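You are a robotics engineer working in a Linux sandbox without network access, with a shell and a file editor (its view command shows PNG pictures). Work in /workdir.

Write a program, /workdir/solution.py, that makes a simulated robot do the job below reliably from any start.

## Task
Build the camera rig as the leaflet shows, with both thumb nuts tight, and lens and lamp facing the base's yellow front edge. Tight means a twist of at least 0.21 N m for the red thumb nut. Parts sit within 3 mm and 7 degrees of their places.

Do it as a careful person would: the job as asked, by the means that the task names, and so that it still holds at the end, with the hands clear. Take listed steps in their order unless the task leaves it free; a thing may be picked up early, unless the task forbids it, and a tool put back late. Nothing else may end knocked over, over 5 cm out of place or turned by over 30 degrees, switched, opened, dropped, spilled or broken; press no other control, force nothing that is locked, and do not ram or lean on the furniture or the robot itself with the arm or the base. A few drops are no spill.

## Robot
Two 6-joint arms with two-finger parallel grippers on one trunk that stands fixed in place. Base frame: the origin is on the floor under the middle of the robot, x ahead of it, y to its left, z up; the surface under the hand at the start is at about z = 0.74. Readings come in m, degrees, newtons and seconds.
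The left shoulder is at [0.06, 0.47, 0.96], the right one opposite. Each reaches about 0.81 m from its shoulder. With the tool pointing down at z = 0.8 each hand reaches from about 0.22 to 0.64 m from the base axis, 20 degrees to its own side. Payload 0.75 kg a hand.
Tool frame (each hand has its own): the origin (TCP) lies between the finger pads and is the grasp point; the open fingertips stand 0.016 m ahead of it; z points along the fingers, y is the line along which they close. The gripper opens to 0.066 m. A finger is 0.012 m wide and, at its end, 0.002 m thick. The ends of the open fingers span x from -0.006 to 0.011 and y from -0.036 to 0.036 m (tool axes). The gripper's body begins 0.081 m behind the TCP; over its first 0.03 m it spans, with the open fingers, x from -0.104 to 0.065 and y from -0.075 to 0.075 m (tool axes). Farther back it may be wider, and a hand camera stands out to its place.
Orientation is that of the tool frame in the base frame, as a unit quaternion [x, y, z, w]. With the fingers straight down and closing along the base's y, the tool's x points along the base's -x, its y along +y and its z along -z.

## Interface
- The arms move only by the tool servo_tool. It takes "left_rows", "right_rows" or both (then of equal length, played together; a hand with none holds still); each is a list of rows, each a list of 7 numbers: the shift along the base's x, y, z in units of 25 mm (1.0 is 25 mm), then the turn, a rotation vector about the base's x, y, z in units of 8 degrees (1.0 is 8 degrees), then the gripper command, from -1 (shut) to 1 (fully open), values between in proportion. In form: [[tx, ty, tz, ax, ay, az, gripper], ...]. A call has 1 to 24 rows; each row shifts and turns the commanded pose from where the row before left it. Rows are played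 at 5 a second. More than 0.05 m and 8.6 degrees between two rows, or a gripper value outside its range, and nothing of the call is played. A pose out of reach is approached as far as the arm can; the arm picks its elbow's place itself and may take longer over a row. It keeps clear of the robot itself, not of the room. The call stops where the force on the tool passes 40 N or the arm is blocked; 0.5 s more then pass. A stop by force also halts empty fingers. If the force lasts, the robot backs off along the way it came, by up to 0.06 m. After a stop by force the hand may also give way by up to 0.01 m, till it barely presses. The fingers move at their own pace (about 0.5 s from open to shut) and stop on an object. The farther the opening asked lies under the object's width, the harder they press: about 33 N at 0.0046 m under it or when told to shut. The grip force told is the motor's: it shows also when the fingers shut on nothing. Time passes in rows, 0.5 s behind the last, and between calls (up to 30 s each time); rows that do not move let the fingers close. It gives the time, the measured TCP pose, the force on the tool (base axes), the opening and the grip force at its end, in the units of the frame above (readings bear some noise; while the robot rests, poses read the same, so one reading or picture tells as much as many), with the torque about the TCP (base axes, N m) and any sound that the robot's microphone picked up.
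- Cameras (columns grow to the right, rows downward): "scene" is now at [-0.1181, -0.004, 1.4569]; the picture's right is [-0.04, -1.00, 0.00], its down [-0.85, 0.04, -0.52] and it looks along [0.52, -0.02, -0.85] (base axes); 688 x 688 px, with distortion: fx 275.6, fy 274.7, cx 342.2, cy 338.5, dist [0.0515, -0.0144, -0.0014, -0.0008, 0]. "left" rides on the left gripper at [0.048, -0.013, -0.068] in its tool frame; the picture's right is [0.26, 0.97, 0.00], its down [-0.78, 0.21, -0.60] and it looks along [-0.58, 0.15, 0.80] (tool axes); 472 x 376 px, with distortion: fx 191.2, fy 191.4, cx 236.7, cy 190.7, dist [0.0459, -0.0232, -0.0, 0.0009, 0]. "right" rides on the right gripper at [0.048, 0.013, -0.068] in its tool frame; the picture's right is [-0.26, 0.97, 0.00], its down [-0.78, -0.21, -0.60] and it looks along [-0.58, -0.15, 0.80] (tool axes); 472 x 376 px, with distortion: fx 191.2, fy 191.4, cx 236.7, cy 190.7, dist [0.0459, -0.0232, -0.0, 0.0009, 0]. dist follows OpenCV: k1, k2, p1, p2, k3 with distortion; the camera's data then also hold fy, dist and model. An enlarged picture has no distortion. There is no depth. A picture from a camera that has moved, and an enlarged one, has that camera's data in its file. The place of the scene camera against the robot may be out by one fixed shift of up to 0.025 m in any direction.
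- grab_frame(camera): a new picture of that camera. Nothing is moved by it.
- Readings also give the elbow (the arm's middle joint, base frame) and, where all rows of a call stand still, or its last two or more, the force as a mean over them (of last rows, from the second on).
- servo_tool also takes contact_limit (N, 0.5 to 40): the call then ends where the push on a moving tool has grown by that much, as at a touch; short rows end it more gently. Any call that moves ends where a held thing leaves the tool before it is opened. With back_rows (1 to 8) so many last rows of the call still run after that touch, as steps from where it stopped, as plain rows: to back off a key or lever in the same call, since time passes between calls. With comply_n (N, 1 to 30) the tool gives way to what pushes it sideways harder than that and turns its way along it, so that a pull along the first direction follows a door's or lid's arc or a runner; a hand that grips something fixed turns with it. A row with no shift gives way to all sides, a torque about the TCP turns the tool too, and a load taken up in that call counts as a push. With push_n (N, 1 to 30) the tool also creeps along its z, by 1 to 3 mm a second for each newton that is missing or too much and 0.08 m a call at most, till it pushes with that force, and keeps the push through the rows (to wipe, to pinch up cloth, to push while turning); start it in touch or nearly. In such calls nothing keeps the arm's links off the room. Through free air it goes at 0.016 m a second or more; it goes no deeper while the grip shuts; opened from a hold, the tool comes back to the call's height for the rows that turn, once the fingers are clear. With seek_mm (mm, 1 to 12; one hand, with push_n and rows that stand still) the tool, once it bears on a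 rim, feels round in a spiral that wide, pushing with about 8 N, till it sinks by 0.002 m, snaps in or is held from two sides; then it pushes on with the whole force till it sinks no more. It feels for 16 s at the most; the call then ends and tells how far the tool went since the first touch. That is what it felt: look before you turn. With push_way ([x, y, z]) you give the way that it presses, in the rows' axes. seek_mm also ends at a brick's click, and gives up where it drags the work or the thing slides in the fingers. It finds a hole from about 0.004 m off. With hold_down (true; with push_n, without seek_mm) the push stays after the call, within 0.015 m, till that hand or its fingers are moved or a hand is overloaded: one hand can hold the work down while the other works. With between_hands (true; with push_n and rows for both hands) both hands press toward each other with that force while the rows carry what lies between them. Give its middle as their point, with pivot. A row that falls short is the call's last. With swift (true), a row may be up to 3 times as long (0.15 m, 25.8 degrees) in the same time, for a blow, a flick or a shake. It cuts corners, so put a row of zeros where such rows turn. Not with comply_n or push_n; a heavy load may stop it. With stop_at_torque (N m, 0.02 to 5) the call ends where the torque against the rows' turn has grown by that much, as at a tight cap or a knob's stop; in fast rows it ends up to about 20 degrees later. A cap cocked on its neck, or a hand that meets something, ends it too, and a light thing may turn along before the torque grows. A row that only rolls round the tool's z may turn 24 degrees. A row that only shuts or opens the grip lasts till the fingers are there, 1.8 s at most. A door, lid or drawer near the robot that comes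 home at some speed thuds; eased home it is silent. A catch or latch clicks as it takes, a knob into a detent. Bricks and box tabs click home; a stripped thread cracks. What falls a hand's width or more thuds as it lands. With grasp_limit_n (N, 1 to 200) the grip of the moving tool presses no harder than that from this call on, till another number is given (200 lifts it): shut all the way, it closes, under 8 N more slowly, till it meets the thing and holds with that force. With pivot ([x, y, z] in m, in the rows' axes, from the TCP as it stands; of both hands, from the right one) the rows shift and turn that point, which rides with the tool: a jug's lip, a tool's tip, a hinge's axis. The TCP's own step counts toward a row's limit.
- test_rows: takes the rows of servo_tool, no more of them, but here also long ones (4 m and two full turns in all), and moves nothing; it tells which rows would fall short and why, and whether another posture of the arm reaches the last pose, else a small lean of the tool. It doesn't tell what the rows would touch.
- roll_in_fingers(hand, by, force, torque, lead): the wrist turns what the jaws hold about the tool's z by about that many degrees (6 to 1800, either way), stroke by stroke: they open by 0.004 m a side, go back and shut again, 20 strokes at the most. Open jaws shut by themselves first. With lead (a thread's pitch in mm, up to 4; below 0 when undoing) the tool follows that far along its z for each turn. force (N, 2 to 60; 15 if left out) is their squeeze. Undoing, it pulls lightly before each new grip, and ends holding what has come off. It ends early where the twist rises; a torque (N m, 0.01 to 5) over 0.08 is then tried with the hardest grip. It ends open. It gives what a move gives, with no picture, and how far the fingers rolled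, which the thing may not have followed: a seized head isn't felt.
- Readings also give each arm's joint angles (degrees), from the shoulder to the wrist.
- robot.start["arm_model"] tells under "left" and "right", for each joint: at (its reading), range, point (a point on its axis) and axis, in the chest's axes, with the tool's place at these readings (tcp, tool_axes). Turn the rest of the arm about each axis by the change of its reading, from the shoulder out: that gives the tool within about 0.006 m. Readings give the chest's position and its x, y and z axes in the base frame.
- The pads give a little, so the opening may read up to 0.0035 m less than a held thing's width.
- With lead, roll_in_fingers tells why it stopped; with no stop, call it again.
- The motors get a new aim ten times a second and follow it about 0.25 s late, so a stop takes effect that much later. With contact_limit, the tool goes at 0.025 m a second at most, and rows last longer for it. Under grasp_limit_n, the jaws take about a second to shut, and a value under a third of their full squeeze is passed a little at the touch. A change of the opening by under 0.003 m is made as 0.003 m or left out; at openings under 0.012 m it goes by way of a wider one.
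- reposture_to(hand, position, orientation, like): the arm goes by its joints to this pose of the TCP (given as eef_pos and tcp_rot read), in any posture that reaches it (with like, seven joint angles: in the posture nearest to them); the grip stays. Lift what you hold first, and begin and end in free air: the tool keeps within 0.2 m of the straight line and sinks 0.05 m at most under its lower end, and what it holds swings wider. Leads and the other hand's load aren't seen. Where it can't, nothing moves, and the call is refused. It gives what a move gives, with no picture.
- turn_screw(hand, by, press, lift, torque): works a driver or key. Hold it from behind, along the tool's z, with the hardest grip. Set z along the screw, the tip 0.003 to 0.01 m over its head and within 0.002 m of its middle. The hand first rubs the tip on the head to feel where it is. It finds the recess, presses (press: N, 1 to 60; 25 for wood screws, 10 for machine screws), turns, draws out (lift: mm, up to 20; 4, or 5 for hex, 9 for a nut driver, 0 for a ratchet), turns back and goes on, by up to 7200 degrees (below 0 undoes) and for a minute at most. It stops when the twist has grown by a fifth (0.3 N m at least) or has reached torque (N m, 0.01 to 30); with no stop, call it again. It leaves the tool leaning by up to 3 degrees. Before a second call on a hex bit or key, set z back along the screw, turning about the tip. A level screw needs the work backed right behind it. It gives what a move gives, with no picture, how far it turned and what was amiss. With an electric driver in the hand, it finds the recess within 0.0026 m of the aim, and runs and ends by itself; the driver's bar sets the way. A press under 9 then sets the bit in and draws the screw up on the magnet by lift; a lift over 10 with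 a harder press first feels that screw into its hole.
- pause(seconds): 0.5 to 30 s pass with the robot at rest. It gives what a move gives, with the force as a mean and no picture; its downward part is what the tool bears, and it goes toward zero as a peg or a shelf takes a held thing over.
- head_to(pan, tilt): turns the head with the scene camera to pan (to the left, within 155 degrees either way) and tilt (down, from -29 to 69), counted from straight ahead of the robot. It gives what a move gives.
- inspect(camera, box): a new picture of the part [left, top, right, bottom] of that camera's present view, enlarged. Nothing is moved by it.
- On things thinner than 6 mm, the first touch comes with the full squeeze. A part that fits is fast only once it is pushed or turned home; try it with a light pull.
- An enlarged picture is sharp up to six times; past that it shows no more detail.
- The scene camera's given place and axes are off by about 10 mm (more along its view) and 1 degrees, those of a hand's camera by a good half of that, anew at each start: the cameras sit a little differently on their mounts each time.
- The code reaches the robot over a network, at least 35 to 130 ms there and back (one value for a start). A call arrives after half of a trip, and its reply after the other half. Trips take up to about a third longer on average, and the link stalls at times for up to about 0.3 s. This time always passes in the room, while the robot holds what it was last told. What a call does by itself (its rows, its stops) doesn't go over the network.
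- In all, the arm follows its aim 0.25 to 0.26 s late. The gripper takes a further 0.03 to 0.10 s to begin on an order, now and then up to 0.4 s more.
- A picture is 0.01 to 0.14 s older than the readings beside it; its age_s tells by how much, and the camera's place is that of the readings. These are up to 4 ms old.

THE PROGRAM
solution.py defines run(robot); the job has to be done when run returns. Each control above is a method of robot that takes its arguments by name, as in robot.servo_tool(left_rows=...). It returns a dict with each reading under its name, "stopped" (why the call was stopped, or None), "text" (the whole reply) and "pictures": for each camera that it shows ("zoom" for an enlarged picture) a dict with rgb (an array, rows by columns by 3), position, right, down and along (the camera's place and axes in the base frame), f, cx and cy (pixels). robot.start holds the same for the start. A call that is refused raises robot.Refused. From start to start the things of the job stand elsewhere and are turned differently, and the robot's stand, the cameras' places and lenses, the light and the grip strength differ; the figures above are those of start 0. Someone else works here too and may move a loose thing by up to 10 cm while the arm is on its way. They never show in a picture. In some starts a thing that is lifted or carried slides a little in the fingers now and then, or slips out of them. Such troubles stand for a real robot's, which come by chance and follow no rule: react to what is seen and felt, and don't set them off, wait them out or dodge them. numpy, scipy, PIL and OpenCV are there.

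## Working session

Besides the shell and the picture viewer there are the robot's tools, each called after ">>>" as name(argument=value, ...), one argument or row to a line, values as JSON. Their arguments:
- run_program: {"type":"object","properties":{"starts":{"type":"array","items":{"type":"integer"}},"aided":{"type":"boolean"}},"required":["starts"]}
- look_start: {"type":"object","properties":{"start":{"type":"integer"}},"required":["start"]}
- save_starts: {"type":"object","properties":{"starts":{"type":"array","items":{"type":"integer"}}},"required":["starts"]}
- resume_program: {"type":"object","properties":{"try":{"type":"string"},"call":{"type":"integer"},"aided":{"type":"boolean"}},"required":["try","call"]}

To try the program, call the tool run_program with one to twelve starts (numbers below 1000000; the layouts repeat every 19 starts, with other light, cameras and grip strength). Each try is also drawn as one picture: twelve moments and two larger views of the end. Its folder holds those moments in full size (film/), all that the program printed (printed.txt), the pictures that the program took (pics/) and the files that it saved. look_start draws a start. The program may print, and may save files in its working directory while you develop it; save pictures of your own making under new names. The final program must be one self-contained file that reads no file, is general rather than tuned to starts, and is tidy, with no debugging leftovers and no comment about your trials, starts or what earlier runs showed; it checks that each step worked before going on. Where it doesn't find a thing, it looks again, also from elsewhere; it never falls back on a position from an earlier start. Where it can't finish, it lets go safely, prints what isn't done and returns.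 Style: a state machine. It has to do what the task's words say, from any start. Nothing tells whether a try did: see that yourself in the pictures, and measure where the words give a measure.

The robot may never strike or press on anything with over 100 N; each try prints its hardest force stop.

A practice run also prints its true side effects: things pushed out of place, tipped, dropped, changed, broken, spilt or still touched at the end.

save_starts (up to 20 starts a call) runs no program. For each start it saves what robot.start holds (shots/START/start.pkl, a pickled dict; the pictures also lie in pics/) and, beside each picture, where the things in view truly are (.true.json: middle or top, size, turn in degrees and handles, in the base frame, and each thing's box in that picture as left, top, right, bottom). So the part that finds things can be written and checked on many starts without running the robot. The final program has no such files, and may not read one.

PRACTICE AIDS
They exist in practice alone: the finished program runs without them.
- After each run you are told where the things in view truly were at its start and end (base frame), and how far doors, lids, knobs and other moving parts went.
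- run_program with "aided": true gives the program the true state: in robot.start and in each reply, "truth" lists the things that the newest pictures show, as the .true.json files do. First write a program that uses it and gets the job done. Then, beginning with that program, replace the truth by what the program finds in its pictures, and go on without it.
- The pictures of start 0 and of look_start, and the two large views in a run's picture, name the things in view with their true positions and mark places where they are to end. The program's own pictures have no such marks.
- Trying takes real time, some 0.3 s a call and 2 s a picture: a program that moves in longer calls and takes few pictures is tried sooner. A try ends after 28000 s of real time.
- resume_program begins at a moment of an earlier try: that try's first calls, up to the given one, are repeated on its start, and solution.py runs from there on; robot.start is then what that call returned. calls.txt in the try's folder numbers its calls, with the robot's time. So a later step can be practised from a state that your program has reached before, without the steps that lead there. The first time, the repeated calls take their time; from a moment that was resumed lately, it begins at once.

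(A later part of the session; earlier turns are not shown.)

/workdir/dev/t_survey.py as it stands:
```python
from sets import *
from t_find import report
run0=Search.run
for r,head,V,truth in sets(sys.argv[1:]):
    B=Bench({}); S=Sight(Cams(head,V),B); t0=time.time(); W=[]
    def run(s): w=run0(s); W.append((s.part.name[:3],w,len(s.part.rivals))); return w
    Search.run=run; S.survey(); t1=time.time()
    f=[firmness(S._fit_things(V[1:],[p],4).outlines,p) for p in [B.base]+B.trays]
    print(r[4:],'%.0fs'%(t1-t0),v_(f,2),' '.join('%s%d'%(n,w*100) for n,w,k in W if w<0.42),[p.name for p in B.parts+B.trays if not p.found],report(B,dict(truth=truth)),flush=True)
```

```bash
cd /workdir && grep -n "def cast" -A32 src/10_shapes.py; grep -n "likeness" src/*.py | cut -c1-170; cd dev; (python3 t_survey.py start{38,39,42,43,47,49,51,55,57,58} > /tmp/s1.txt 2>&1 & python3 t_survey.py start{59,60,61,62,63,64,65,66,67} > /tmp/s2.txt 2>&1; wait); cat /tmp/s1.txt /tmp/s2.txt | cut -c1-200
```

```text
90:    def cast(self, origin, rays):
91-        """How far each ray goes till it meets the shape, and the paint that it meets."""
92-        slope = self.planes[:, :3] @ rays.T.astype(np.float32)
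93-        slope[np.abs(slope) < 1e-7] = 1e-7
94-        t = (self.planes[:, 3] - self.planes[:, :3] @ origin.astype(np.float32))[:, None] / slope
95-        enter = np.maximum.reduceat(np.where(slope < 0, t, -9), self.first)
96-        leave = np.minimum.reduceat(np.where(slope > 0, t, 9), self.first)
97-        n = len(self.paints)
98-        hit = enter[:n]
99-        for begin, end in zip(enter[n:], leave[n:]):
100-            hit = np.where((begin <= hit) & (hit <= end), end, hit)
101-        hit = np.where((hit < leave[:n]) & (hit > 0), hit, np.inf)
102-        return hit.min(axis=0), self.paints[hit.argmin(axis=0)]
103-
104-    def distance(self, points):
105-        """A lower bound of each point's distance from the shape, below zero inside it."""
106-        outside = np.maximum.reduceat(self.planes[:, :3] @ points.T - self.planes[:, 3:], self.first)
107-        n = len(self.paints)
108-        solid = outside[:n].min(axis=0)
109-        return np.maximum(solid, -outside[n:].min(axis=0)) if len(outside) > n else solid
110-
111-    def skin(self, spacing):
112-        """Points spread over the blocks' surfaces."""
113-        points = []
114-        for piece in self.blocks:
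115-            rings = piece.rings[:, ::max(1, piece.rings.shape[1] // 8)]
116-            ends = [np.broadcast_to(ring.mean(axis=0), (1,) + ring.shape) for ring in (rings[0], rings[-1])]
117-            rings = np.r_[ends[0], rings, ends[1]]
118-            ahead = np.roll(rings, -1, axis=1)
119-            for a, b, c, d in zip(*(r.reshape(-1, 3) for r in (rings[:-1], ahead[:-1], rings[1:], ahead[1:]))):
120-                u = np.linspace(0, 1, int(max(norm(b - a), norm(d - c)) / spacing) + 2)[:, None, None]
121-                v = np.linspace(0, 1, int(norm(c - a) / spacing) + 2)[:, None]
122-                points.append(((a + (b - a) * u) * (1 - v) + (c + (d - c) * u) * v).reshape(-1, 3))
--
150:def cast(bodies, origin, rays):
151-    """For each ray: the distance to the first body that it meets, the paint there and that body's index."""
152-    far, paint, which = np.full(len(rays), np.inf), np.full(len(rays), UNKNOWN), np.full(len(rays), -1)
153-    for index, body in enumerate(bodies):
154-        T = body.pose
155-        to = carry(T, body.shape.centre) - origin
156-        along = rays @ to
157-        near = np.flatnonzero((to @ to - along ** 2 < body.shape.radius ** 2) & (along > -body.shape.radius))
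158-        if len(near):
159-            t, met = body.shape.cast((origin - T[:3, 3]) @ T[:3, :3], rays[near] @ T[:3, :3])
160-            closer = t < far[near]
161-            near = near[closer]
162-            far[near], paint[near], which[near] = t[closer], met[closer], index
163-    return far, paint, which
src/30_vision.py:61:    def likeness(self, paint):
src/30_vision.py:82:                like = (1 - self.likeness(WOOD)) * ramp(saturation, 0.38, 0.28) * ramp(light, 0.3, 0.5)
src/30_vision.py:302:        like = windows(paint, view.likeness(paint))
src/50_bench.py:92:        wood = self._opened(cv2.remap(view.likeness(WOOD), pixels, None, cv2.INTER_LINEAR) > 0.4, 5)
src/50_bench.py:114:        wood = cv2.remap(view.likeness(WOOD), self.pixels(view, TABLE_Z + size[2] / 2), None, cv2.INTER_LINEAR)
src/50_bench.py:224:            shows = self.strange[view] * np.max([view.likeness(paint) for paint in paints], axis=0)
src/50_bench.py:283:        shares = [(view.likeness(paint)[y, x] * np.maximum(strange, trust))[mine & (paints == paint)] for paint in np.unique(paints[mine])]
src/50_bench.py:285:        spilt = (view.likeness(self.kind.paint)[y, x] * strange)[~mine].sum() / (mine.sum() + 1)
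start38 10s [0.59 0.69 0.66] tra27 [] 
start39 9s [0.56 0.70 0.64] tra33 tra33 [] 
start42 7s [0.58 0.69 0.63] tra27 [] 
start43 8s [0.56 0.67 0.68] tra34 tra28 [] 
start47 8s [0.68 0.66 0.66] tra31 tra19 [] 
start49 7s [0.58 0.71 0.68] tra40 tra30 [] 
start51 6s [0.70 0.70 0.71] tra34 [] 
start55 8s [0.72 0.67 0.67] tra35 tra32 [] 
start57 8s [0.61 0.70 0.69] tra30 [] 
start58 8s [0.56 0.71 0.45] tra37 tra33 []  !post [  0. -69.   0.] t0/0 y0 !nut [  0. -67.   0.] t0/0 y0
start59 9s [0.64 0.66 0.64] tra26 [] 
start60 9s [0.58 0.69 0.52] tra30 [] 
start61 8s [0.57 0.67 0.60] tra39 tra28 [] 
start62 8s [0.53 0.69 0.70] tra34 tra29 [] 
start63 8s [0.65 0.70 0.50] tra38 tra33 [] 
start64 7s [0.67 0.67 0.51] tra41 tra35 [] 
start65 6s [0.67 0.71 0.65] tra32 []  !bar [-19.  -0.   0.] t0/0 y0
start66 7s [0.69 0.67 0.68] tra28 [] 
start67 8s [0.58 0.70 0.60] tra38 tra34 [] 
```

```bash
cd /workdir && cp -r src /tmp/src_v7b && wc -l src/*.py
```

```text
   105 src/00_head.py
   163 src/10_shapes.py
   107 src/20_parts.py
   332 src/30_vision.py
   306 src/40_arms.py
    65 src/45_cameras.py
   321 src/50_bench.py
   189 src/60_sight.py
   401 src/70_plan.py
   453 src/80_job.py
  2442 total
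```

```bash
cd /workdir && cat src/50_bench.py
```

```text
# ---------------------------------------------------------------- the table and the things on it

PLAINEST_FIRST = (BLUE, GREEN, RED, AMBER, YELLOW, BLACK, WHITE, METAL)


class Part(Body):
    """A thing of the job. It is to end at seat, in its carrier's frame, going the last depth mm inside a fit.

    It is seated once it is taken to be there, and done once that has been checked. A nut stands proud till it is tight.
    """

    def __init__(self, kind, carrier=None, seat=(0, 0, 0), depth=0):
        super().__init__(kind.name, kind.shape)
        self.kind, self.carrier, self.seat, self.depth = kind, carrier, pose(np.array(seat) * MM), depth * MM
        self.found = self.handled = self.seated = self.done = self.tight = False
        self.rest, self.rivals, self.refuted, self.proud = np.eye(4), [], [], 0.0

    @property
    def home(self):
        return self.carrier.pose @ self.seat

    @property
    def spin(self):
        """The turn about the upright that is free in a round part."""
        return rot_z(np.arctan2(self.local[1, 0], self.local[0, 0]) * self.kind.round)

    def seat_on(self, base):
        return self.seat if self.carrier is base else self.carrier.seat_on(base) @ self.seat

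    def lay(self, T):
        """Notes that it lies loose like this: on a level floor, it keeps this height and this lean."""
        self.put(T)
        self.rest, self.seated, self.done = T, False, False

    def sit(self, T):
        self.put(T, self.carrier)
        self.found = self.seated = True

    def relabel(self, twin):
        """Takes the part to lie in a pose that looks the same."""
        self.local, self.rest = self.local @ twin, self.rest @ twin

    def astray(self):
        """How far it is from its seat: the shift and the turn, without the spin of a round part."""
        home = self.home
        if self.kind.round:
            return np.r_[self.pose[:3, 3] - home[:3, 3], np.cross(home[:3, 2], self.pose[:3, 2])]
        return difference(self.pose, home)

    def ruled_out(self):
        """Whether a hand's camera has twice failed to show the part in this pose."""
        return sum(self.kind.apart(self.pose, T) < 0.01 for T in self.refuted) > 1

    def remoteness(self, T):
        """A rough measure of how much is left to do from this pose: to right the part, and to bring it near."""
        return 10 * angle_between((T @ self.kind.twins)[:, :3, 2], UP).min() + 20 * norm(T[:3, 3] - self.home[:3, 3])

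    def in_place(self):
        astray = self.astray()
        return norm(astray[:2]) < 5 * MM and abs(astray[2] - self.proud) < 2.5 * MM and norm(astray[3:]) < 6 * DEG

    def prior(self, slack=1.0):
        if self.seated:
            home = pose(self.seat[:3, 3] + self.proud * UP, self.spin)
            return Prior(self, 0.5 * slack, np.array([0.7, 0.7, 5 if self.kind.round else 0.7]) * slack, home)
        if self.parent is not None:
            return Prior(self, np.array([1.2, 0.5, 1.2]) * slack, np.array([1, 3, 1]) * slack, pivot=PAD)
        turn = difference(self.local, self.rest)[5]
        level = pose(np.r_[self.local[:2, 3], self.rest[2, 3]], rot_z(turn) @ self.rest[:3, :3])
        if not self.kind.large:
            return Prior(self, np.array([2, 2, 0.5]) * slack, np.array([0.6, 0.6, 2]) * slack, level, self.centre)
        return Prior(self, (1.5 * slack, 1.5 * slack, 0.2), (0.05, 0.05, 0.7 * slack), level)

    def wide_prior(self):
        """For a part that may have slid far in the fingers, or may have fallen so that it leans on something."""
        return self.prior(12) if self.parent else Prior(self, 5, (15, 15, 6), pivot=self.centre)


def level_of(floor):
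    return floor.pose[2, 3] + floor.shape.high[2]


class Chart:
    """A map of the table from the scene camera: how far each place is from its edge and from tall things."""

    CORNER, CELL, SIZE = np.array([0.15, -0.85]), 0.004, (200, 370)

    def __init__(self, view, known=None):
        pixels = self.pixels(view, TABLE_Z)
        wood = self._opened(cv2.remap(view.likeness(WOOD), pixels, None, cv2.INTER_LINEAR) > 0.4, 5)
        _, labels, stats, _ = cv2.connectedComponentsWithStats(wood)
        largest = (labels == 1 + stats[1:, cv2.CC_STAT_AREA].argmax()).astype(np.uint8)
        top = cv2.fillConvexPoly(np.zeros_like(wood), cv2.convexHull(cv2.findNonZero(self._opened(largest, 11))), 1)
        tall = np.zeros_like(wood)
        if known:
            hidden = cast(known, view.camera.pose[:3, 3], view.rays(pixels.reshape(-1, 2)))[2].reshape(self.SIZE) >= 0
            tall = self._opened((top > largest) & ~hidden, 17)
        self.from_edge, self.from_tall = self.distances(top), self.distances(1 - tall)

    def points(self, z):
        return np.dstack([self.CORNER + np.dstack(np.indices(self.SIZE)) * self.CELL, np.full(self.SIZE, z)])

    def pixels(self, view, z):
        return view.project(self.points(z))[0].astype(np.float32)

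    def distances(self, inside):
        """How far each cell lies within an area; below zero outside it."""
        return (ndimage.distance_transform_edt(inside) - ndimage.distance_transform_edt(inside == 0)) * self.CELL

    def oblongs(self, view, size):
        """Poses in which a flat box of this half size may lie, the likeliest first: the table shows round its rim, and not within."""
        wood = cv2.remap(view.likeness(WOOD), self.pixels(view, TABLE_Z + size[2] / 2), None, cv2.INTER_LINEAR)
        yaws, around, scores = np.arange(0, np.pi, 5 * DEG), np.dstack(np.mgrid[-52:53, -52:53]) * self.CELL, []
        for yaw in yaws:
            out = (np.abs(around @ rot_z(yaw)[:2, :2]) - size[:2]).max(axis=-1)
            inner, outer = (cv2.filter2D(wood, -1, band / band.sum()) for band in (np.abs(out + 0.014) < 0.008, np.abs(out - 0.011) < 0.008))
            scores.append((1 - inner) * outer * (self.from_edge > 0.04))
        best, turn = np.max(scores, axis=0), yaws[np.argmax(scores, axis=0)]
        for _ in range(20):
            i, j = np.unravel_index(best.argmax(), best.shape)
            best[max(i - 8, 0):i + 9, max(j - 8, 0):j + 9] = 0
            yield pose(np.r_[self.CORNER + np.array([i, j]) * self.CELL, TABLE_Z], rot_z(turn[i, j]))

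    @staticmethod
    def _opened(mask, size):
        return cv2.morphologyEx(mask.astype(np.uint8), cv2.MORPH_OPEN, np.ones((size, size), np.uint8))

    def at(self, grid, points):
        cells = np.round((points[..., :2] - self.CORNER) / self.CELL).astype(int)
        return grid[tuple(np.moveaxis(np.clip(cells, 0, np.array(self.SIZE) - 1), -1, 0))]

    def free(self, points):
        return np.minimum(self.at(self.from_edge, points), self.at(self.from_tall, points))


class Bench:
    """The model of the table: the base, the trays and the parts, in the order of the leaflet."""

    def __init__(self, arms):
        self.arms, self.chart = arms, None
        self.table = Body("table", Shape(block((1400, 3000, 30), (800, 0, -30), WOOD)), pose(TABLE_Z * UP))
        self.base, self.trays = Part(BASE), [Part(TRAY), Part(TRAY)]
        battery = Part(BATTERY, self.base, (0, -32.2, 21), 9)
        self.posts = [Part(POST, self.base, (x, y, z - 20), 20) for x, y, z in POST_HOLES]
        self.bar = Part(BAR, self.base, (0, 30, 95), 24)
        self.nuts = [Part(NUT, post, (0, 0, 99), 10) for post in self.posts]
        lamp, cradle, mic = (Part(kind, self.bar, (at[0], 0, 2), 12) for kind, at in zip((LAMP, CRADLE, MIC), BAR_HOLES))
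        self.parts = [battery, *self.posts, self.bar, *self.nuts, lamp, cradle, mic,
                      Part(FILTER, lamp, (0, -7.7, 24), 44), Part(CAMERA, cradle, (0, 0, 29), 9),
                      Part(WINDSCREEN, mic, (0, 0, 52), 27)]

    @property
    def things(self):
        return [part for part in [self.base] + self.trays + self.parts if part.found]

    @property
    def scene(self):
        return [self.table] + self.things + [body for arm in self.arms.values() for body in arm.bodies]

    @property
    def floors(self):
        return [self.table] + [part for part in self.trays + [self.base] if part.found] + [self.bar] * self.bar.seated

    def floor_under(self, points):
        """The surface under each point, as an index into floors."""
        which = np.zeros(len(points), int)
        for index, floor in enumerate(self.floors[1:], 1):
            local = carry(inv(floor.pose), points)
            which[np.all(np.abs(local[:, :2]) < floor.shape.high[:2], axis=1) & (local[:, 2] > 0)] = index
        return which

    def sunk(self, part, T):
        """How deep a part in this pose stands in a hole."""
        floor = self.floors[self.floor_under(carry(T, part.shape.centre)[None])[0]]
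        return np.clip(level_of(floor) - carry(T, part.shape.corners)[:, 2].min(), 0, part.kind.sunk)

    def possible(self, part):
        """Whether a part can be where it is: a held one is between the fingers, and a loose one has its core in no other thing."""
        if part.parent:
            return part.seated or part.shape.distance(carry(inv(part.local), PAD[None]))[0] < 0.012
        core = carry(part.pose, part.shape.centre + 0.5 * (part.kind.skin - part.shape.centre)) + 0.3 * part.kind.sunk * UP
        return not any(other.shape.distance(carry(inv(other.pose), core)).min() < -2 * MM for other in self.things
                       if part not in other.lineage() and norm(other.centre - part.centre) < other.shape.radius + part.shape.radius)


class Search:
    """Looks for one part in some views of the table, in every way in which it may stand or lie.

    A large thing is looked for before the camera's height is known, so it takes a piece of the table along as it is fitted.
    """

    def __init__(self, bench, part, views):
        self.was_found, part.found = part.found, False
        self.bench, self.part, self.kind, self.views = bench, part, part.kind, views
        self.scene = bench.scene
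        self.strange = {view: self._strangeness(view) for view in views}
        if self.kind.large:
            self.scene[0] = Body("table", Shape(block((500, 500, 30), (0, 0, -30), WOOD)), parent=part)

    def _strangeness(self, view):
        """For each pixel, how little it looks like the floor that the model has there; zero on known things."""
        small, eye = view.reduced(4), view.camera.pose[:3, 3]
        rays = small.rays(np.dstack(np.meshgrid(*map(np.arange, small.size))).reshape(-1, 2))
        far, _, which = cast(self.scene, eye, rays)
        met = eye + rays * np.minimum(far, 9)[:, None]
        logs, strange = np.log(small.image + 15).reshape(-1, 3), np.zeros(len(rays), np.float32)
        for floor in self.bench.floors:
            here = (which == self.scene.index(floor)) & (met[:, 2] > level_of(floor) - MM) & (self.bench.chart.free(met) > 0.006)
            if here.any():
                change = logs[here] - np.median(logs[here], axis=0)
                light = change.mean(axis=1, keepdims=True)
                strange[here] = np.maximum(ramp(norm(change - light), 0.08, 0.16), ramp(np.abs(light[:, 0] + 0.05), 0.15, 0.3))
        return cv2.resize(strange.reshape(small.size[::-1]), tuple(view.size))

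    def _spots(self):
        """The places at which the part's paints show, the clearest first."""
        radius = self.kind.shape.radius
        grid = np.mgrid[0.2:0.85:0.008, -0.75:0.6:0.008, 0:1].reshape(3, -1).T + (TABLE_Z + 0.03) * UP
        shown = np.zeros(len(grid))
        for view in self.views:
            paints = {self.kind.paint, BLACK} if self.kind.paint in (WHITE, METAL) else {self.kind.paint}
            shows = self.strange[view] * np.max([view.likeness(paint) for paint in paints], axis=0)
            shows = cv2.resize(shows, None, fx=0.25, fy=0.25, interpolation=cv2.INTER_AREA)
            size = radius * view.f / (view.camera.pose[2, 3] - TABLE_Z)
            shows = cv2.GaussianBlur(shows, (0, 0), 0.07 * size, borderType=cv2.BORDER_CONSTANT)
            pixels = view.project(grid)[0]
            seen = view.holds(pixels, 2)
            shown[seen] = np.maximum(shown[seen], shows[tuple((pixels[seen] / 4).astype(int).T[::-1])])
        for _ in range(40):
            if shown.max() > 0.04:
                spot = grid[shown.argmax()]
                shown[norm(grid - spot) < 0.7 * radius] = 0
                yield spot

    def _guesses(self, spot):
        """Slides the part's outline over the picture round a spot; the best places come first."""
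        bench, part, kind, guesses = self.bench, self.part, self.kind, []
        view = best_view(self.views, spot)
        view = view.reduced(1 + (kind.shape.radius * view.f > 14 * view.project(spot)[1]))
        pixel, depth = view.project(spot)
        reach = int(0.8 * kind.shape.radius * view.f / depth) + 3
        for index in np.unique(bench.floor_under(spot + circle(0.06, 8) @ np.eye(2, 3))):
            floor, stances = bench.floors[index], [rest[:2] for rest in kind.rests]
            if floor in bench.trays and kind.sunk:
                stances = stances + [(pose(-kind.sunk * UP), 2 * np.pi / kind.turns)]
            for rest, repeat in stances:
                height = level_of(floor) + carry(rest, kind.shape.centre)[2]
                for yaw in np.linspace(0, repeat, int(repeat / min(0.35, 0.022 / kind.shape.radius)) + 1, endpoint=False):
                    part.put(pose(R=rot_z(yaw)) @ rest)
                    part.put(shifted(part.pose, view.on_level(pixel, height)[0] - part.centre))
                    score, shift, _ = best_slide(Outline(view, [part], [part, floor], 3.0, 70), reach)
                    part.put(shifted(part.pose, view.on_level(pixel + shift, height)[0] - part.centre))
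                    if bench.floor_under(part.centre[None])[0] == index:
                        favour = 1 + 0.1 * (rest[2, 2] > 0.99)
                        guesses.append((score * favour, part.pose, favour))
        return [guess[1:] for guess in sorted(guesses, key=lambda guess: -guess[0])]

    def _batches(self):
        """Poses to try, each with its favour, place by place."""
        if self.kind.large:
            other_way = pose(R=rot_z(np.pi / self.kind.turns))
            return ([(T, 1), (T @ other_way, 1)] for T in self.bench.chart.oblongs(self.views[0], self.kind.shape.high))
        slots = [(tray.pose @ twin @ slot, 1.4) for tray in self.bench.trays if tray.found for twin in TRAY.twins for slot in self.kind.slots]
        shown = [(T, favour) for T, favour in slots if best_view(self.views, T[:3, 3]).shows(T[:3, 3])]
        return itertools.chain([shown], map(self._guesses, self._spots()))

    def _possible(self):
        return self.bench.possible(self.part) and not self.part.ruled_out()

    def worth(self):
        """How well the part, where it is now, explains the picture: by its edges, and by its paints."""
        part, view, scene = self.part, best_view(self.views, self.part.centre), self.scene + [self.part]
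        edges = support([Outline(view, [part], scene, 2.5).match(3)], part)
        corners = view.project(carry(part.pose, part.shape.corners))[0]
        pixels = np.dstack(np.meshgrid(*np.linspace(corners.min(axis=0) - 8, corners.max(axis=0) + 8, 48).T)).reshape(-1, 2)
        pixels = pixels[view.holds(pixels)]
        _, paints, which = cast(scene, view.camera.pose[:3, 3], view.rays(pixels))
        x, y = np.round(pixels).astype(int).T
        mine, strange = which == len(self.scene), self.strange[view][y, x]
        trust = 0.7 if self.kind.paint in (METAL, WHITE) else 0.4
        shares = [(view.likeness(paint)[y, x] * np.maximum(strange, trust))[mine & (paints == paint)] for paint in np.unique(paints[mine])]
        inside = sum(share.mean() * len(share) ** 0.5 for share in shares) / (sum(len(share) ** 0.5 for share in shares) + 1)
        spilt = (view.likeness(self.kind.paint)[y, x] * strange)[~mine].sum() / (mine.sum() + 1)
        return edges * (inside - 0.5 * spilt)

    def refine(self):
        part, view = self.part, best_view(self.views, self.part.centre)
        prior = Prior(part, (20, 20, 25) if self.kind is BASE else (10, 10, 1 + 3 * self.kind.large), (1, 1, 10))
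        Fit([(view, [part], self.scene + [part])], [prior], ((2, 4),) * (1 + self.kind.large) + ((1, 3), (1, 3)), 200)
        return self.worth()

    def _levelled(self, rest):
        """The pose with the height and the lean of rest that shows where the part does now."""
        part, view = self.part, best_view(self.views, self.part.centre)
        centre = view.on_level(view.project(part.centre)[0], carry(rest, part.shape.centre)[2])[0]
        return pose(centre, rot_z(difference(part.pose, rest)[5]) @ rest[:3, :3]) @ pose(-part.shape.centre)

    def run(self):
        """Lays the part at the place that suits the pictures best, and notes other places that nearly do."""
        part = self.part
        results = [(max(1.1 * self.worth(), 0.21) if self.was_found else 0, part.pose)]
        for batch in self._batches():
            tried = 0
            for T, favour in batch:
                part.put(T)
                if tried < 8 and self._possible():
                    tried += 1
                    worth = favour * self.refine()
                    part.put(self._levelled(T))
                    results.append((worth * self._possible(), part.pose))
            results.sort(key=lambda result: -result[0])
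            if results[0][0] > 0.42:
                break
        part.found, part.rivals = results[0][0] > (0.12 if self.kind is TRAY else 0.2), []
        part.lay(results[0][1])
        for worth, T in results[1:]:
            if worth > 0.75 * results[0][0] and all(self.kind.apart(T, other) > 5 * MM for other in [part.pose] + part.rivals):
                part.rivals.append(T)
        return results[0][0]
```

```bash
cd /workdir && cat src/00_head.py src/10_shapes.py src/20_parts.py
```

```text
"""Builds the camera rig of the leaflet with two soft arms.

The program keeps a model of the table and fits it to the cameras' pictures by the parts' edges.
Each part is found, gripped, lined up over its seat by sight, set in and checked. A state machine
(class Job) takes the leaflet's steps in order and goes back to looking whenever a check fails.
"""
import collections
import contextlib
import functools
import itertools

import cv2
import numpy as np
from numpy.lib.stride_tricks import sliding_window_view
from scipy import ndimage
from scipy.spatial import ConvexHull
from scipy.spatial.transform import Rotation

cv2.setNumThreads(1)

MM = 0.001
DEG = np.pi / 180
TABLE_Z = 0.74
UP = np.array([0.0, 0.0, 1.0])
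SIDES = ("left", "right")


# ---------------------------------------------------------------- poses

def rot_about(axis, angle):
    i, j = (axis + 1) % 3, (axis + 2) % 3
    R = np.zeros(np.shape(angle) + (3, 3))
    R[..., axis, axis] = 1
    R[..., i, i] = R[..., j, j] = np.cos(angle)
    R[..., j, i] = np.sin(angle)
    R[..., i, j] = -R[..., j, i]
    return R


rot_x, rot_y, rot_z = (functools.partial(rot_about, axis) for axis in range(3))


def rot_exp(w):
    return cv2.Rodrigues(np.asarray(w, float))[0]


def rot_log(R):
    return Rotation.from_matrix(R).as_rotvec()


def pose(p=(0, 0, 0), R=np.eye(3)):
    """A 4 x 4 pose, or a stack of them."""
    T = np.zeros(np.broadcast_shapes(np.shape(p)[:-1], R.shape[:-2]) + (4, 4))
    T[..., :3, 3], T[..., :3, :3], T[..., 3, 3] = p, R, 1
    return T


inv = np.linalg.inv


def carry(T, points):
    return np.asarray(points) @ T[:3, :3].T + T[:3, 3]


def shifted(T, by):
    return pose(T[..., :3, 3] + by, T[..., :3, :3])


def nudged(T, d):
    """T shifted by d[:3] and turned about its own origin by d[3:], both in the outer axes."""
    return pose(T[:3, 3] + d[:3], rot_exp(d[3:]) @ T[:3, :3])


def difference(T, origin):
    """The d for which nudged(origin, d) is T."""
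    return np.r_[T[:3, 3] - origin[:3, 3], rot_log(T[:3, :3] @ origin[:3, :3].T)]


def norm(v):
    return np.sqrt(np.sum(np.square(v), axis=-1))


def unit(v):
    v = np.asarray(v, float)
    return v / (norm(v)[..., None] + 1e-12)


def dot(a, b):
    return np.sum(a * b, axis=-1)


def wrap(a):
    return (a + np.pi) % (2 * np.pi) - np.pi


def angle_between(a, b):
    return np.arccos(np.clip(dot(unit(a), unit(b)), -1, 1))


def turn_onto(a, b):
    """The smallest rotation that takes direction a to direction b."""
    axis = np.cross(unit(a), unit(b))
    if norm(axis) < 1e-9:
        axis = np.cross(a, [0.6, 0.8, 0.1])
    return rot_exp(unit(axis) * angle_between(a, b))


# ---------------------------------------------------------------- shapes

UNKNOWN, WOOD, GREY, SLATE, BLACK, METAL, BLUE, RED, GREEN, YELLOW, AMBER, WHITE, LEDS = range(13)
PAINT = np.array([(120, 120, 120), (190, 170, 135), (160, 170, 185), (65, 70, 80), (48, 48, 52),
                  (150, 152, 158), (55, 105, 200), (200, 45, 50), (65, 150, 95), (210, 185, 20),
                  (205, 135, 35), (215, 215, 212), (175, 170, 140)], float)


def rectangle(width, depth):
    return np.array([[1, 1], [-1, 1], [-1, -1], [1, -1]]) * [width / 2, depth / 2]


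def circle(diameter, corners=24):
    a = (np.arange(corners) + 0.5) * 2 * np.pi / corners
    return np.c_[np.cos(a), np.sin(a)] * diameter / (1 + np.cos(np.pi / corners))


class Piece:
    """A stack of outlines, given in mm: a convex block, or a hollow with its mouth on top."""

    def __init__(self, levels, paint, at=(0, 0, 0), R=None, rounded=0.0, hollow=False, through=False):
        rings = np.array([np.c_[outline, np.full(len(outline), z)] for z, outline in levels], float)
        R = np.eye(3) if R is None else R
        self.rings = (rings @ R.T + at) * MM
        self.axis, self.paint, self.rounded = R[:, 2], paint, rounded * MM
        self.hollow, self.through = hollow, through
        ahead = np.roll(self.rings, -1, axis=1)
        self.sides = unit(np.cross(ahead[1:] - self.rings[:-1], self.rings[1:] - ahead[:-1]))

    def planes(self):
        """Outward normals and offsets of the faces; a hollow leaves out its chamfer."""
        count = 1 if self.hollow else len(self.sides)
        normals = np.r_[self.sides[:count].reshape(-1, 3), [-self.axis, self.axis]]
        offsets = (self.rings[:count + 1].reshape(-1, 3) @ normals.T).max(axis=0)
        if self.hollow:
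            offsets[:-2] += 0.5 * MM
            offsets[-2:] = offsets[-2] + MM * self.through, self.rings[-1, 0] @ self.axis + MM
        return np.c_[normals, offsets]

    def edges(self):
        """Rows of: both ends, both faces' normals, rounding, paint, and whether the edge is a groove."""
        sides = -self.sides if self.hollow else self.sides
        floor = self.hollow and not self.through
        n = self.rings.shape[1]
        faces = np.r_[np.tile(self.axis if floor else -self.axis, (1, n, 1)), sides, np.tile(self.axis, (1, n, 1))]
        groove = np.zeros(self.rings.shape[:2] + (1,))
        groove[0] = floor
        around = np.dstack([self.rings, np.roll(self.rings, -1, axis=1), faces[:-1], faces[1:], groove])
        upright = np.dstack([self.rings[:-1], self.rings[1:], np.roll(sides, 1, axis=1), sides,
                             np.full(sides.shape[:2], self.hollow)])
        rows = np.r_[around.reshape(-1, 13), upright.reshape(-1, 13)]
        return np.c_[rows[:, :12], np.full(len(rows), self.rounded), np.full(len(rows), self.paint), rows[:, 12]]


def block(size, at, paint, rounded=0.0, R=None):
    outline = rectangle(*size[:2])
    return Piece([(0, outline), (size[2], outline)], paint, at, R, rounded)


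def rod(profile, at, paint, R=None, corners=24, rounded=0.0):
    return Piece([(z, circle(d, corners)) for z, d in profile], paint, at, R, rounded)


def socket(size, depth, chamfer, at, paint, through=False, R=None):
    """A hole under the point at; size is a diameter or a width and a depth."""
    def outline(more):
        return circle(size + more, 20) if np.isscalar(size) else rectangle(size[0] + more, size[1] + more)
    levels = [(-depth, outline(0)), (-chamfer, outline(0)), (0, outline(2 * chamfer))]
    return Piece(levels, paint, at, R, hollow=True, through=through)


class Shape:
    """Convex blocks less some hollows."""

    def __init__(self, *pieces):
        blocks = [p for p in pieces if not p.hollow]
        planes = [p.planes() for p in blocks + [p for p in pieces if p.hollow]]
        self.blocks = blocks
        self.planes = np.concatenate(planes).astype(np.float32)
        self.first = np.cumsum([0] + [len(p) for p in planes[:-1]])
        self.paints = np.array([p.paint for p in blocks])
        self.edges = np.concatenate([p.edges() for p in pieces])
        self.corners = np.concatenate([p.rings.reshape(-1, 3) for p in blocks])
        self.low, self.high = self.corners.min(axis=0), self.corners.max(axis=0)
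        self.centre = (self.low + self.high) / 2
        self.radius = norm(self.corners - self.centre).max()

    def cast(self, origin, rays):
        """How far each ray goes till it meets the shape, and the paint that it meets."""
        slope = self.planes[:, :3] @ rays.T.astype(np.float32)
        slope[np.abs(slope) < 1e-7] = 1e-7
        t = (self.planes[:, 3] - self.planes[:, :3] @ origin.astype(np.float32))[:, None] / slope
        enter = np.maximum.reduceat(np.where(slope < 0, t, -9), self.first)
        leave = np.minimum.reduceat(np.where(slope > 0, t, 9), self.first)
        n = len(self.paints)
        hit = enter[:n]
        for begin, end in zip(enter[n:], leave[n:]):
            hit = np.where((begin <= hit) & (hit <= end), end, hit)
        hit = np.where((hit < leave[:n]) & (hit > 0), hit, np.inf)
        return hit.min(axis=0), self.paints[hit.argmin(axis=0)]

    def distance(self, points):
        """A lower bound of each point's distance from the shape, below zero inside it."""
        outside = np.maximum.reduceat(self.planes[:, :3] @ points.T - self.planes[:, 3:], self.first)
        n = len(self.paints)
        solid = outside[:n].min(axis=0)
        return np.maximum(solid, -outside[n:].min(axis=0)) if len(outside) > n else solid

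    def skin(self, spacing):
        """Points spread over the blocks' surfaces."""
        points = []
        for piece in self.blocks:
            rings = piece.rings[:, ::max(1, piece.rings.shape[1] // 8)]
            ends = [np.broadcast_to(ring.mean(axis=0), (1,) + ring.shape) for ring in (rings[0], rings[-1])]
            rings = np.r_[ends[0], rings, ends[1]]
            ahead = np.roll(rings, -1, axis=1)
            for a, b, c, d in zip(*(r.reshape(-1, 3) for r in (rings[:-1], ahead[:-1], rings[1:], ahead[1:]))):
                u = np.linspace(0, 1, int(max(norm(b - a), norm(d - c)) / spacing) + 2)[:, None, None]
                v = np.linspace(0, 1, int(norm(c - a) / spacing) + 2)[:, None]
                points.append(((a + (b - a) * u) * (1 - v) + (c + (d - c) * u) * v).reshape(-1, 3))
        points = np.concatenate(points)
        return points[np.unique(np.round(points / (0.6 * spacing)), axis=0, return_index=True)[1]]


class Body:
    """A shape at a place, which is given in its parent's frame or else in the room's."""

    def __init__(self, name, shape=None, local=None, parent=None):
        self.name, self.shape, self.parent = name, shape, parent
        self.local = np.eye(4) if local is None else local

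    @property
    def pose(self):
        return self.local if self.parent is None else self.parent.pose @ self.local

    @property
    def centre(self):
        return carry(self.pose, self.shape.centre)

    def put(self, T, parent=None):
        self.parent = parent
        self.local = T if parent is None else inv(parent.pose) @ T

    def lineage(self):
        return [self] + (self.parent.lineage() if self.parent else [])


def cast(bodies, origin, rays):
    """For each ray: the distance to the first body that it meets, the paint there and that body's index."""
    far, paint, which = np.full(len(rays), np.inf), np.full(len(rays), UNKNOWN), np.full(len(rays), -1)
    for index, body in enumerate(bodies):
        T = body.pose
        to = carry(T, body.shape.centre) - origin
        along = rays @ to
        near = np.flatnonzero((to @ to - along ** 2 < body.shape.radius ** 2) & (along > -body.shape.radius))
        if len(near):
            t, met = body.shape.cast((origin - T[:3, 3]) @ T[:3, :3], rays[near] @ T[:3, :3])
            closer = t < far[near]
            near = near[closer]
            far[near], paint[near], which[near] = t[closer], met[closer], index
    return far, paint, which


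# ---------------------------------------------------------------- the kit

class Kind:
    """A sort of part. Its origin is at its foot, x runs along its width and its front faces -y.

    turns tells in how many headings it looks the same, flips whether it also does so upside down.
    Each grip is (axis, width, point, cost): the fingers close along that axis on that point, in mm.
    A tray may have holes for it: slots tells where they are, and sunk how deep it stands in them.
    """

    def __init__(self, name, paint, shape, turns=1, flips=False, grips=(), sunk=0, slots=()):
        self.name, self.paint, self.shape, self.grips, self.sunk = name, paint, shape, grips, sunk * MM
        self.slots = [pose(np.array([x, y, 20 - sunk]) * MM) for x, y in slots]
        self.turns, self.large = turns, paint in (SLATE, GREY)
        self.round = turns > 4
        twins = pose(R=rot_z(np.arange(turns) * 2 * np.pi / turns))
        flip = pose((0, 0, shape.high[2]), rot_x(np.pi))
        self.twins = np.r_[twins, twins @ flip] if flips else twins
        self.skin = shape.skin(max(5 * MM, shape.radius / 14))

    def apart(self, T, other):
        """How far the part's corners lie from where they would in the other pose, at the most."""
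        corners = self.shape.corners
        twins = other @ self.twins
        return norm(corners @ np.swapaxes(twins[:, :3, :3], 1, 2) + twins[:, None, :3, 3] - carry(T, corners)).max(axis=1).min()

    def rests(self):
        """The poses in which it may lie on a level floor: with the turn after which each repeats, and the lean that tips it."""
        corners, weight = self.shape.corners, self.skin.mean(axis=0)
        faces = ConvexHull(corners).equations
        rests, ups = [], []
        for up in -faces[np.argsort(faces[:, :3] @ weight + faces[:, 3])[::-1], :3]:
            R = turn_onto(up, UP)
            turned = (corners - weight) @ R.T
            feet = turned[turned[:, 2] < turned[:, 2].min() + 0.3 * MM, :2]
            same = self.twins[:, :3, :3] @ up
            margin = (feet @ circle(2, 16).T).max(axis=0).min()
            if margin > 0.3 * MM and all(angle_between(same, other).min() > 14 * DEG for other in ups):
                ups.append(up)
                lift = -(corners @ R.T)[:, 2].min()
                rests.append((pose(np.r_[-(R @ self.shape.centre)[:2], lift], R), 2 * np.pi / np.sum(same @ up > 0.999),
                              np.arctan2(margin, -turned[:, 2].min())))
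        return rests


def lamp_shape():
    rails = [block((3.4, 8.2, 47.7), (s * 27.3, -8.9, 20), BLACK, 0.4) for s in (-1, 1)]
    lips = [block((7, 2.5, 47.7), (s * 25.5, -11.75, 20), BLACK, 0.4) for s in (-1, 1)]
    return Shape(block((12, 12, 12), (0, 0, 0), METAL, 0.7), block((22, 20, 8), (0, 0, 12), BLACK, 1),
                 block((58.2, 16, 50), (0, 3.2, 20), BLACK, 2.1), block((58, 8.2, 4), (0, -8.9, 20), BLACK, 0.4),
                 block((42, 0.2, 42), (0, -4.9, 24.7), LEDS), *rails, *lips)


def windscreen_shape():
    bow = np.radians([0, 25, 47, 68, 90])
    profile = [(3.7 * (1 - np.cos(a)), 32 - 7.4 * (1 - np.sin(a))) for a in bow]
    profile += [(42 - 12 * (1 - np.cos(a)), 32 - 24 * (1 - np.sin(a))) for a in bow[::-1]]
    return Shape(rod(profile, (0, 0, 0), YELLOW, corners=24), socket(17, 28, 1, (0, 0, 0), YELLOW, R=rot_x(np.pi)))


X, Y, Z = range(3)
POST_HOLES = [(-62, 30, 30), (62, 30, 30)]
BAR_HOLES = [(-114, 0, 14), (0, 0, 14), (114, 0, 14)]

BASE = Kind("base", SLATE, Shape(
    block((230, 130, 30), (0, 0, 0), SLATE, 2.5), block((200, 5.2, 0.2), (0, -59.3, 30), YELLOW),
    socket((71.2, 39.4), 9, 1.7, (0, -32.2, 30), SLATE), *[socket((21.2, 21.2), 20, 1.5, at, SLATE) for at in POST_HOLES]),
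    grips=[(Y, 13.4, (x, -58.3, z), z - 26.5) for x in (-20, 0, 20) for z in (26.5, 27.5)]
    + [(axis, width, (s * x, y, z), (z - 24) / 3) for axis, width, x, y in ((Y, 24.5, 62, 52.7), (X, 42.5, 93.7, 30))
       for s in (-1, 1) for z in (24, 27)])
TRAY = Kind("tray", GREY, Shape(block((230, 270, 20), (0, 0, 0), GREY, 3)), 2)
BATTERY = Kind("battery", GREEN, Shape(block((70, 38, 24), (0, 0, 0), GREEN, 2.2)), 2, True,
               [(Y, 38, (0, 0, 15.5), 0), (Y, 38, (0, 0, 17.5), 0.4), (Y, 38, (0, 0, 19.5), 1), (Z, 24, (0, 5, 12), 1.5)])
POST = Kind("post", METAL, Shape(
    block((20, 20, 85), (0, 0, 0), METAL, 0.9), rod([(85, 7.8), (108, 7.8), (109, 6)], (0, 0, 0), METAL, corners=16)), 4, False,
    [(Y, 20, (0, 0, 56), 0), (Y, 20, (0, 0, 68), 0.5), (Y, 20, (0, 0, 42), 0.5)], 16, [(0, 90), (70, 90)])
BAR = Kind("bar", BLUE, Shape(
    block((260, 28, 14), (0, 0, 0), BLUE, 0.5), *[socket((13, 13), 14, 0.2, at, BLUE, True) for at in BAR_HOLES],
    *[socket(9.3, 14, 0.2, (x, 0, 14), BLUE, True) for x in (-62, 62)]), 2, True,
    [(Y, 28, (0, 0, 6.8), 0), (Y, 28, (0, 0, 8.5), 0.4), (Z, 14, (0, 0, 7), 2)])
NUT = Kind("nut", RED, Shape(
    rod([(0, 18.5), (5, 18.5)], (0, 0, 0), RED), rod([(5, 27.8), (13.7, 27.8), (15, 25.5)], (0, 0, 0), RED, corners=8),
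    socket(8.5, 15, 0.1, (0, 0, 15), RED, True)), 8, False,
    [(Y, 26.4, (2.5, 0, 7.5), 0)])
LAMP = Kind("lamp", BLACK, lamp_shape(), 1, False,
            [(Y, 16, (0, 3.2, 48), 0), (Y, 16, (0, 3.2, 58), 0.6), (X, 58, (0, 3, 46), 1.5), (X, 58, (0, 3, 58), 2)], 12, [(0, 11)])
CRADLE = Kind("cradle", BLACK, Shape(
    block((12, 12, 12), (0, 0, 0), METAL, 0.7), block((24, 22, 12), (0, 0, 12), BLACK, 1.2),
    block((66, 38, 14), (0, 0, 24), BLACK, 0.6), socket((57.2, 29.2), 9, 1.2, (0, 0, 38), BLACK)), 2, False,
    [(Y, 38, (0, 0, 29), 0), (Y, 38, (0, 0, 31.5), 0.2), (Y, 4.4, (0, 16.8, 35), 1.5), (Z, 14, (0, 17, 31), 1.5), (Z, 14, (26, 17, 31), 2)]
    + [(X, 4.3, (30.85, y, 35), 0.8) for y in (-7, 0, 7)] + [(X, 24, (0, 7, 15), 0.8), (Y, 22, (0, 0, 16), 1), (X, 12, (0, 0, 6), 1.5)],
    12, [(-65, 90.5)])
MIC = Kind("microphone", BLACK, Shape(
    rod([(0, 10.5), (0.75, 12), (12, 12)], (0, 0, 0), METAL, corners=16), rod([(12, 22), (52, 22)], (0, 0, 0), BLACK),
    rod([(52, 16), (77, 16), (79, 12)], (0, 0, 0), METAL, corners=16)), 24, False,
    [(Y, 22, (0, 0, 32), 0), (Y, 22, (0, 0, 42), 0.4)], 12, [(70, 90)])
FILTER = Kind("filter", AMBER, Shape(block((50, 4, 62), (0, 0, 0), AMBER, 1)), 2, True,
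              [(Y, 4, (0, 0, 53), 0), (Y, 4, (0, 0, 56), 0.4), (X, 50, (0, 0, 53), 1), (X, 50, (0, 4.2, 54), 1.5), (X, 50, (0, 4.2, 31), 2)]
              + [(Z, 62, (x, 4.2, 31), 3) for x in (0, 15)], 16, [(65, 10)])
CAMERA = Kind("camera", WHITE, Shape(
    block((56, 28, 45), (0, 0, 0), WHITE, 1.3), rod([(0, 26), (8.3, 26)], (8, -14, 28), BLACK, rot_x(np.pi / 2)),
    rod([(0, 8), (1.6, 8)], (-16, 0, 45), RED, corners=16)), 1, False,
    [(X, 56, (0, 0, 22), 0), (X, 56, (0, 0, 31), 0.4), (Y, 28, (-18, 0, 25), 0.5), (Y, 28, (-18, 0, 33), 0.9), (Z, 45, (5, 0, 22.5), 2)])
WINDSCREEN = Kind("windscreen", YELLOW, windscreen_shape(), 24, False, [(Y, 32, (0, 0, 16), 0), (Y, 32, (0, 0, 24), 0.4)])
```

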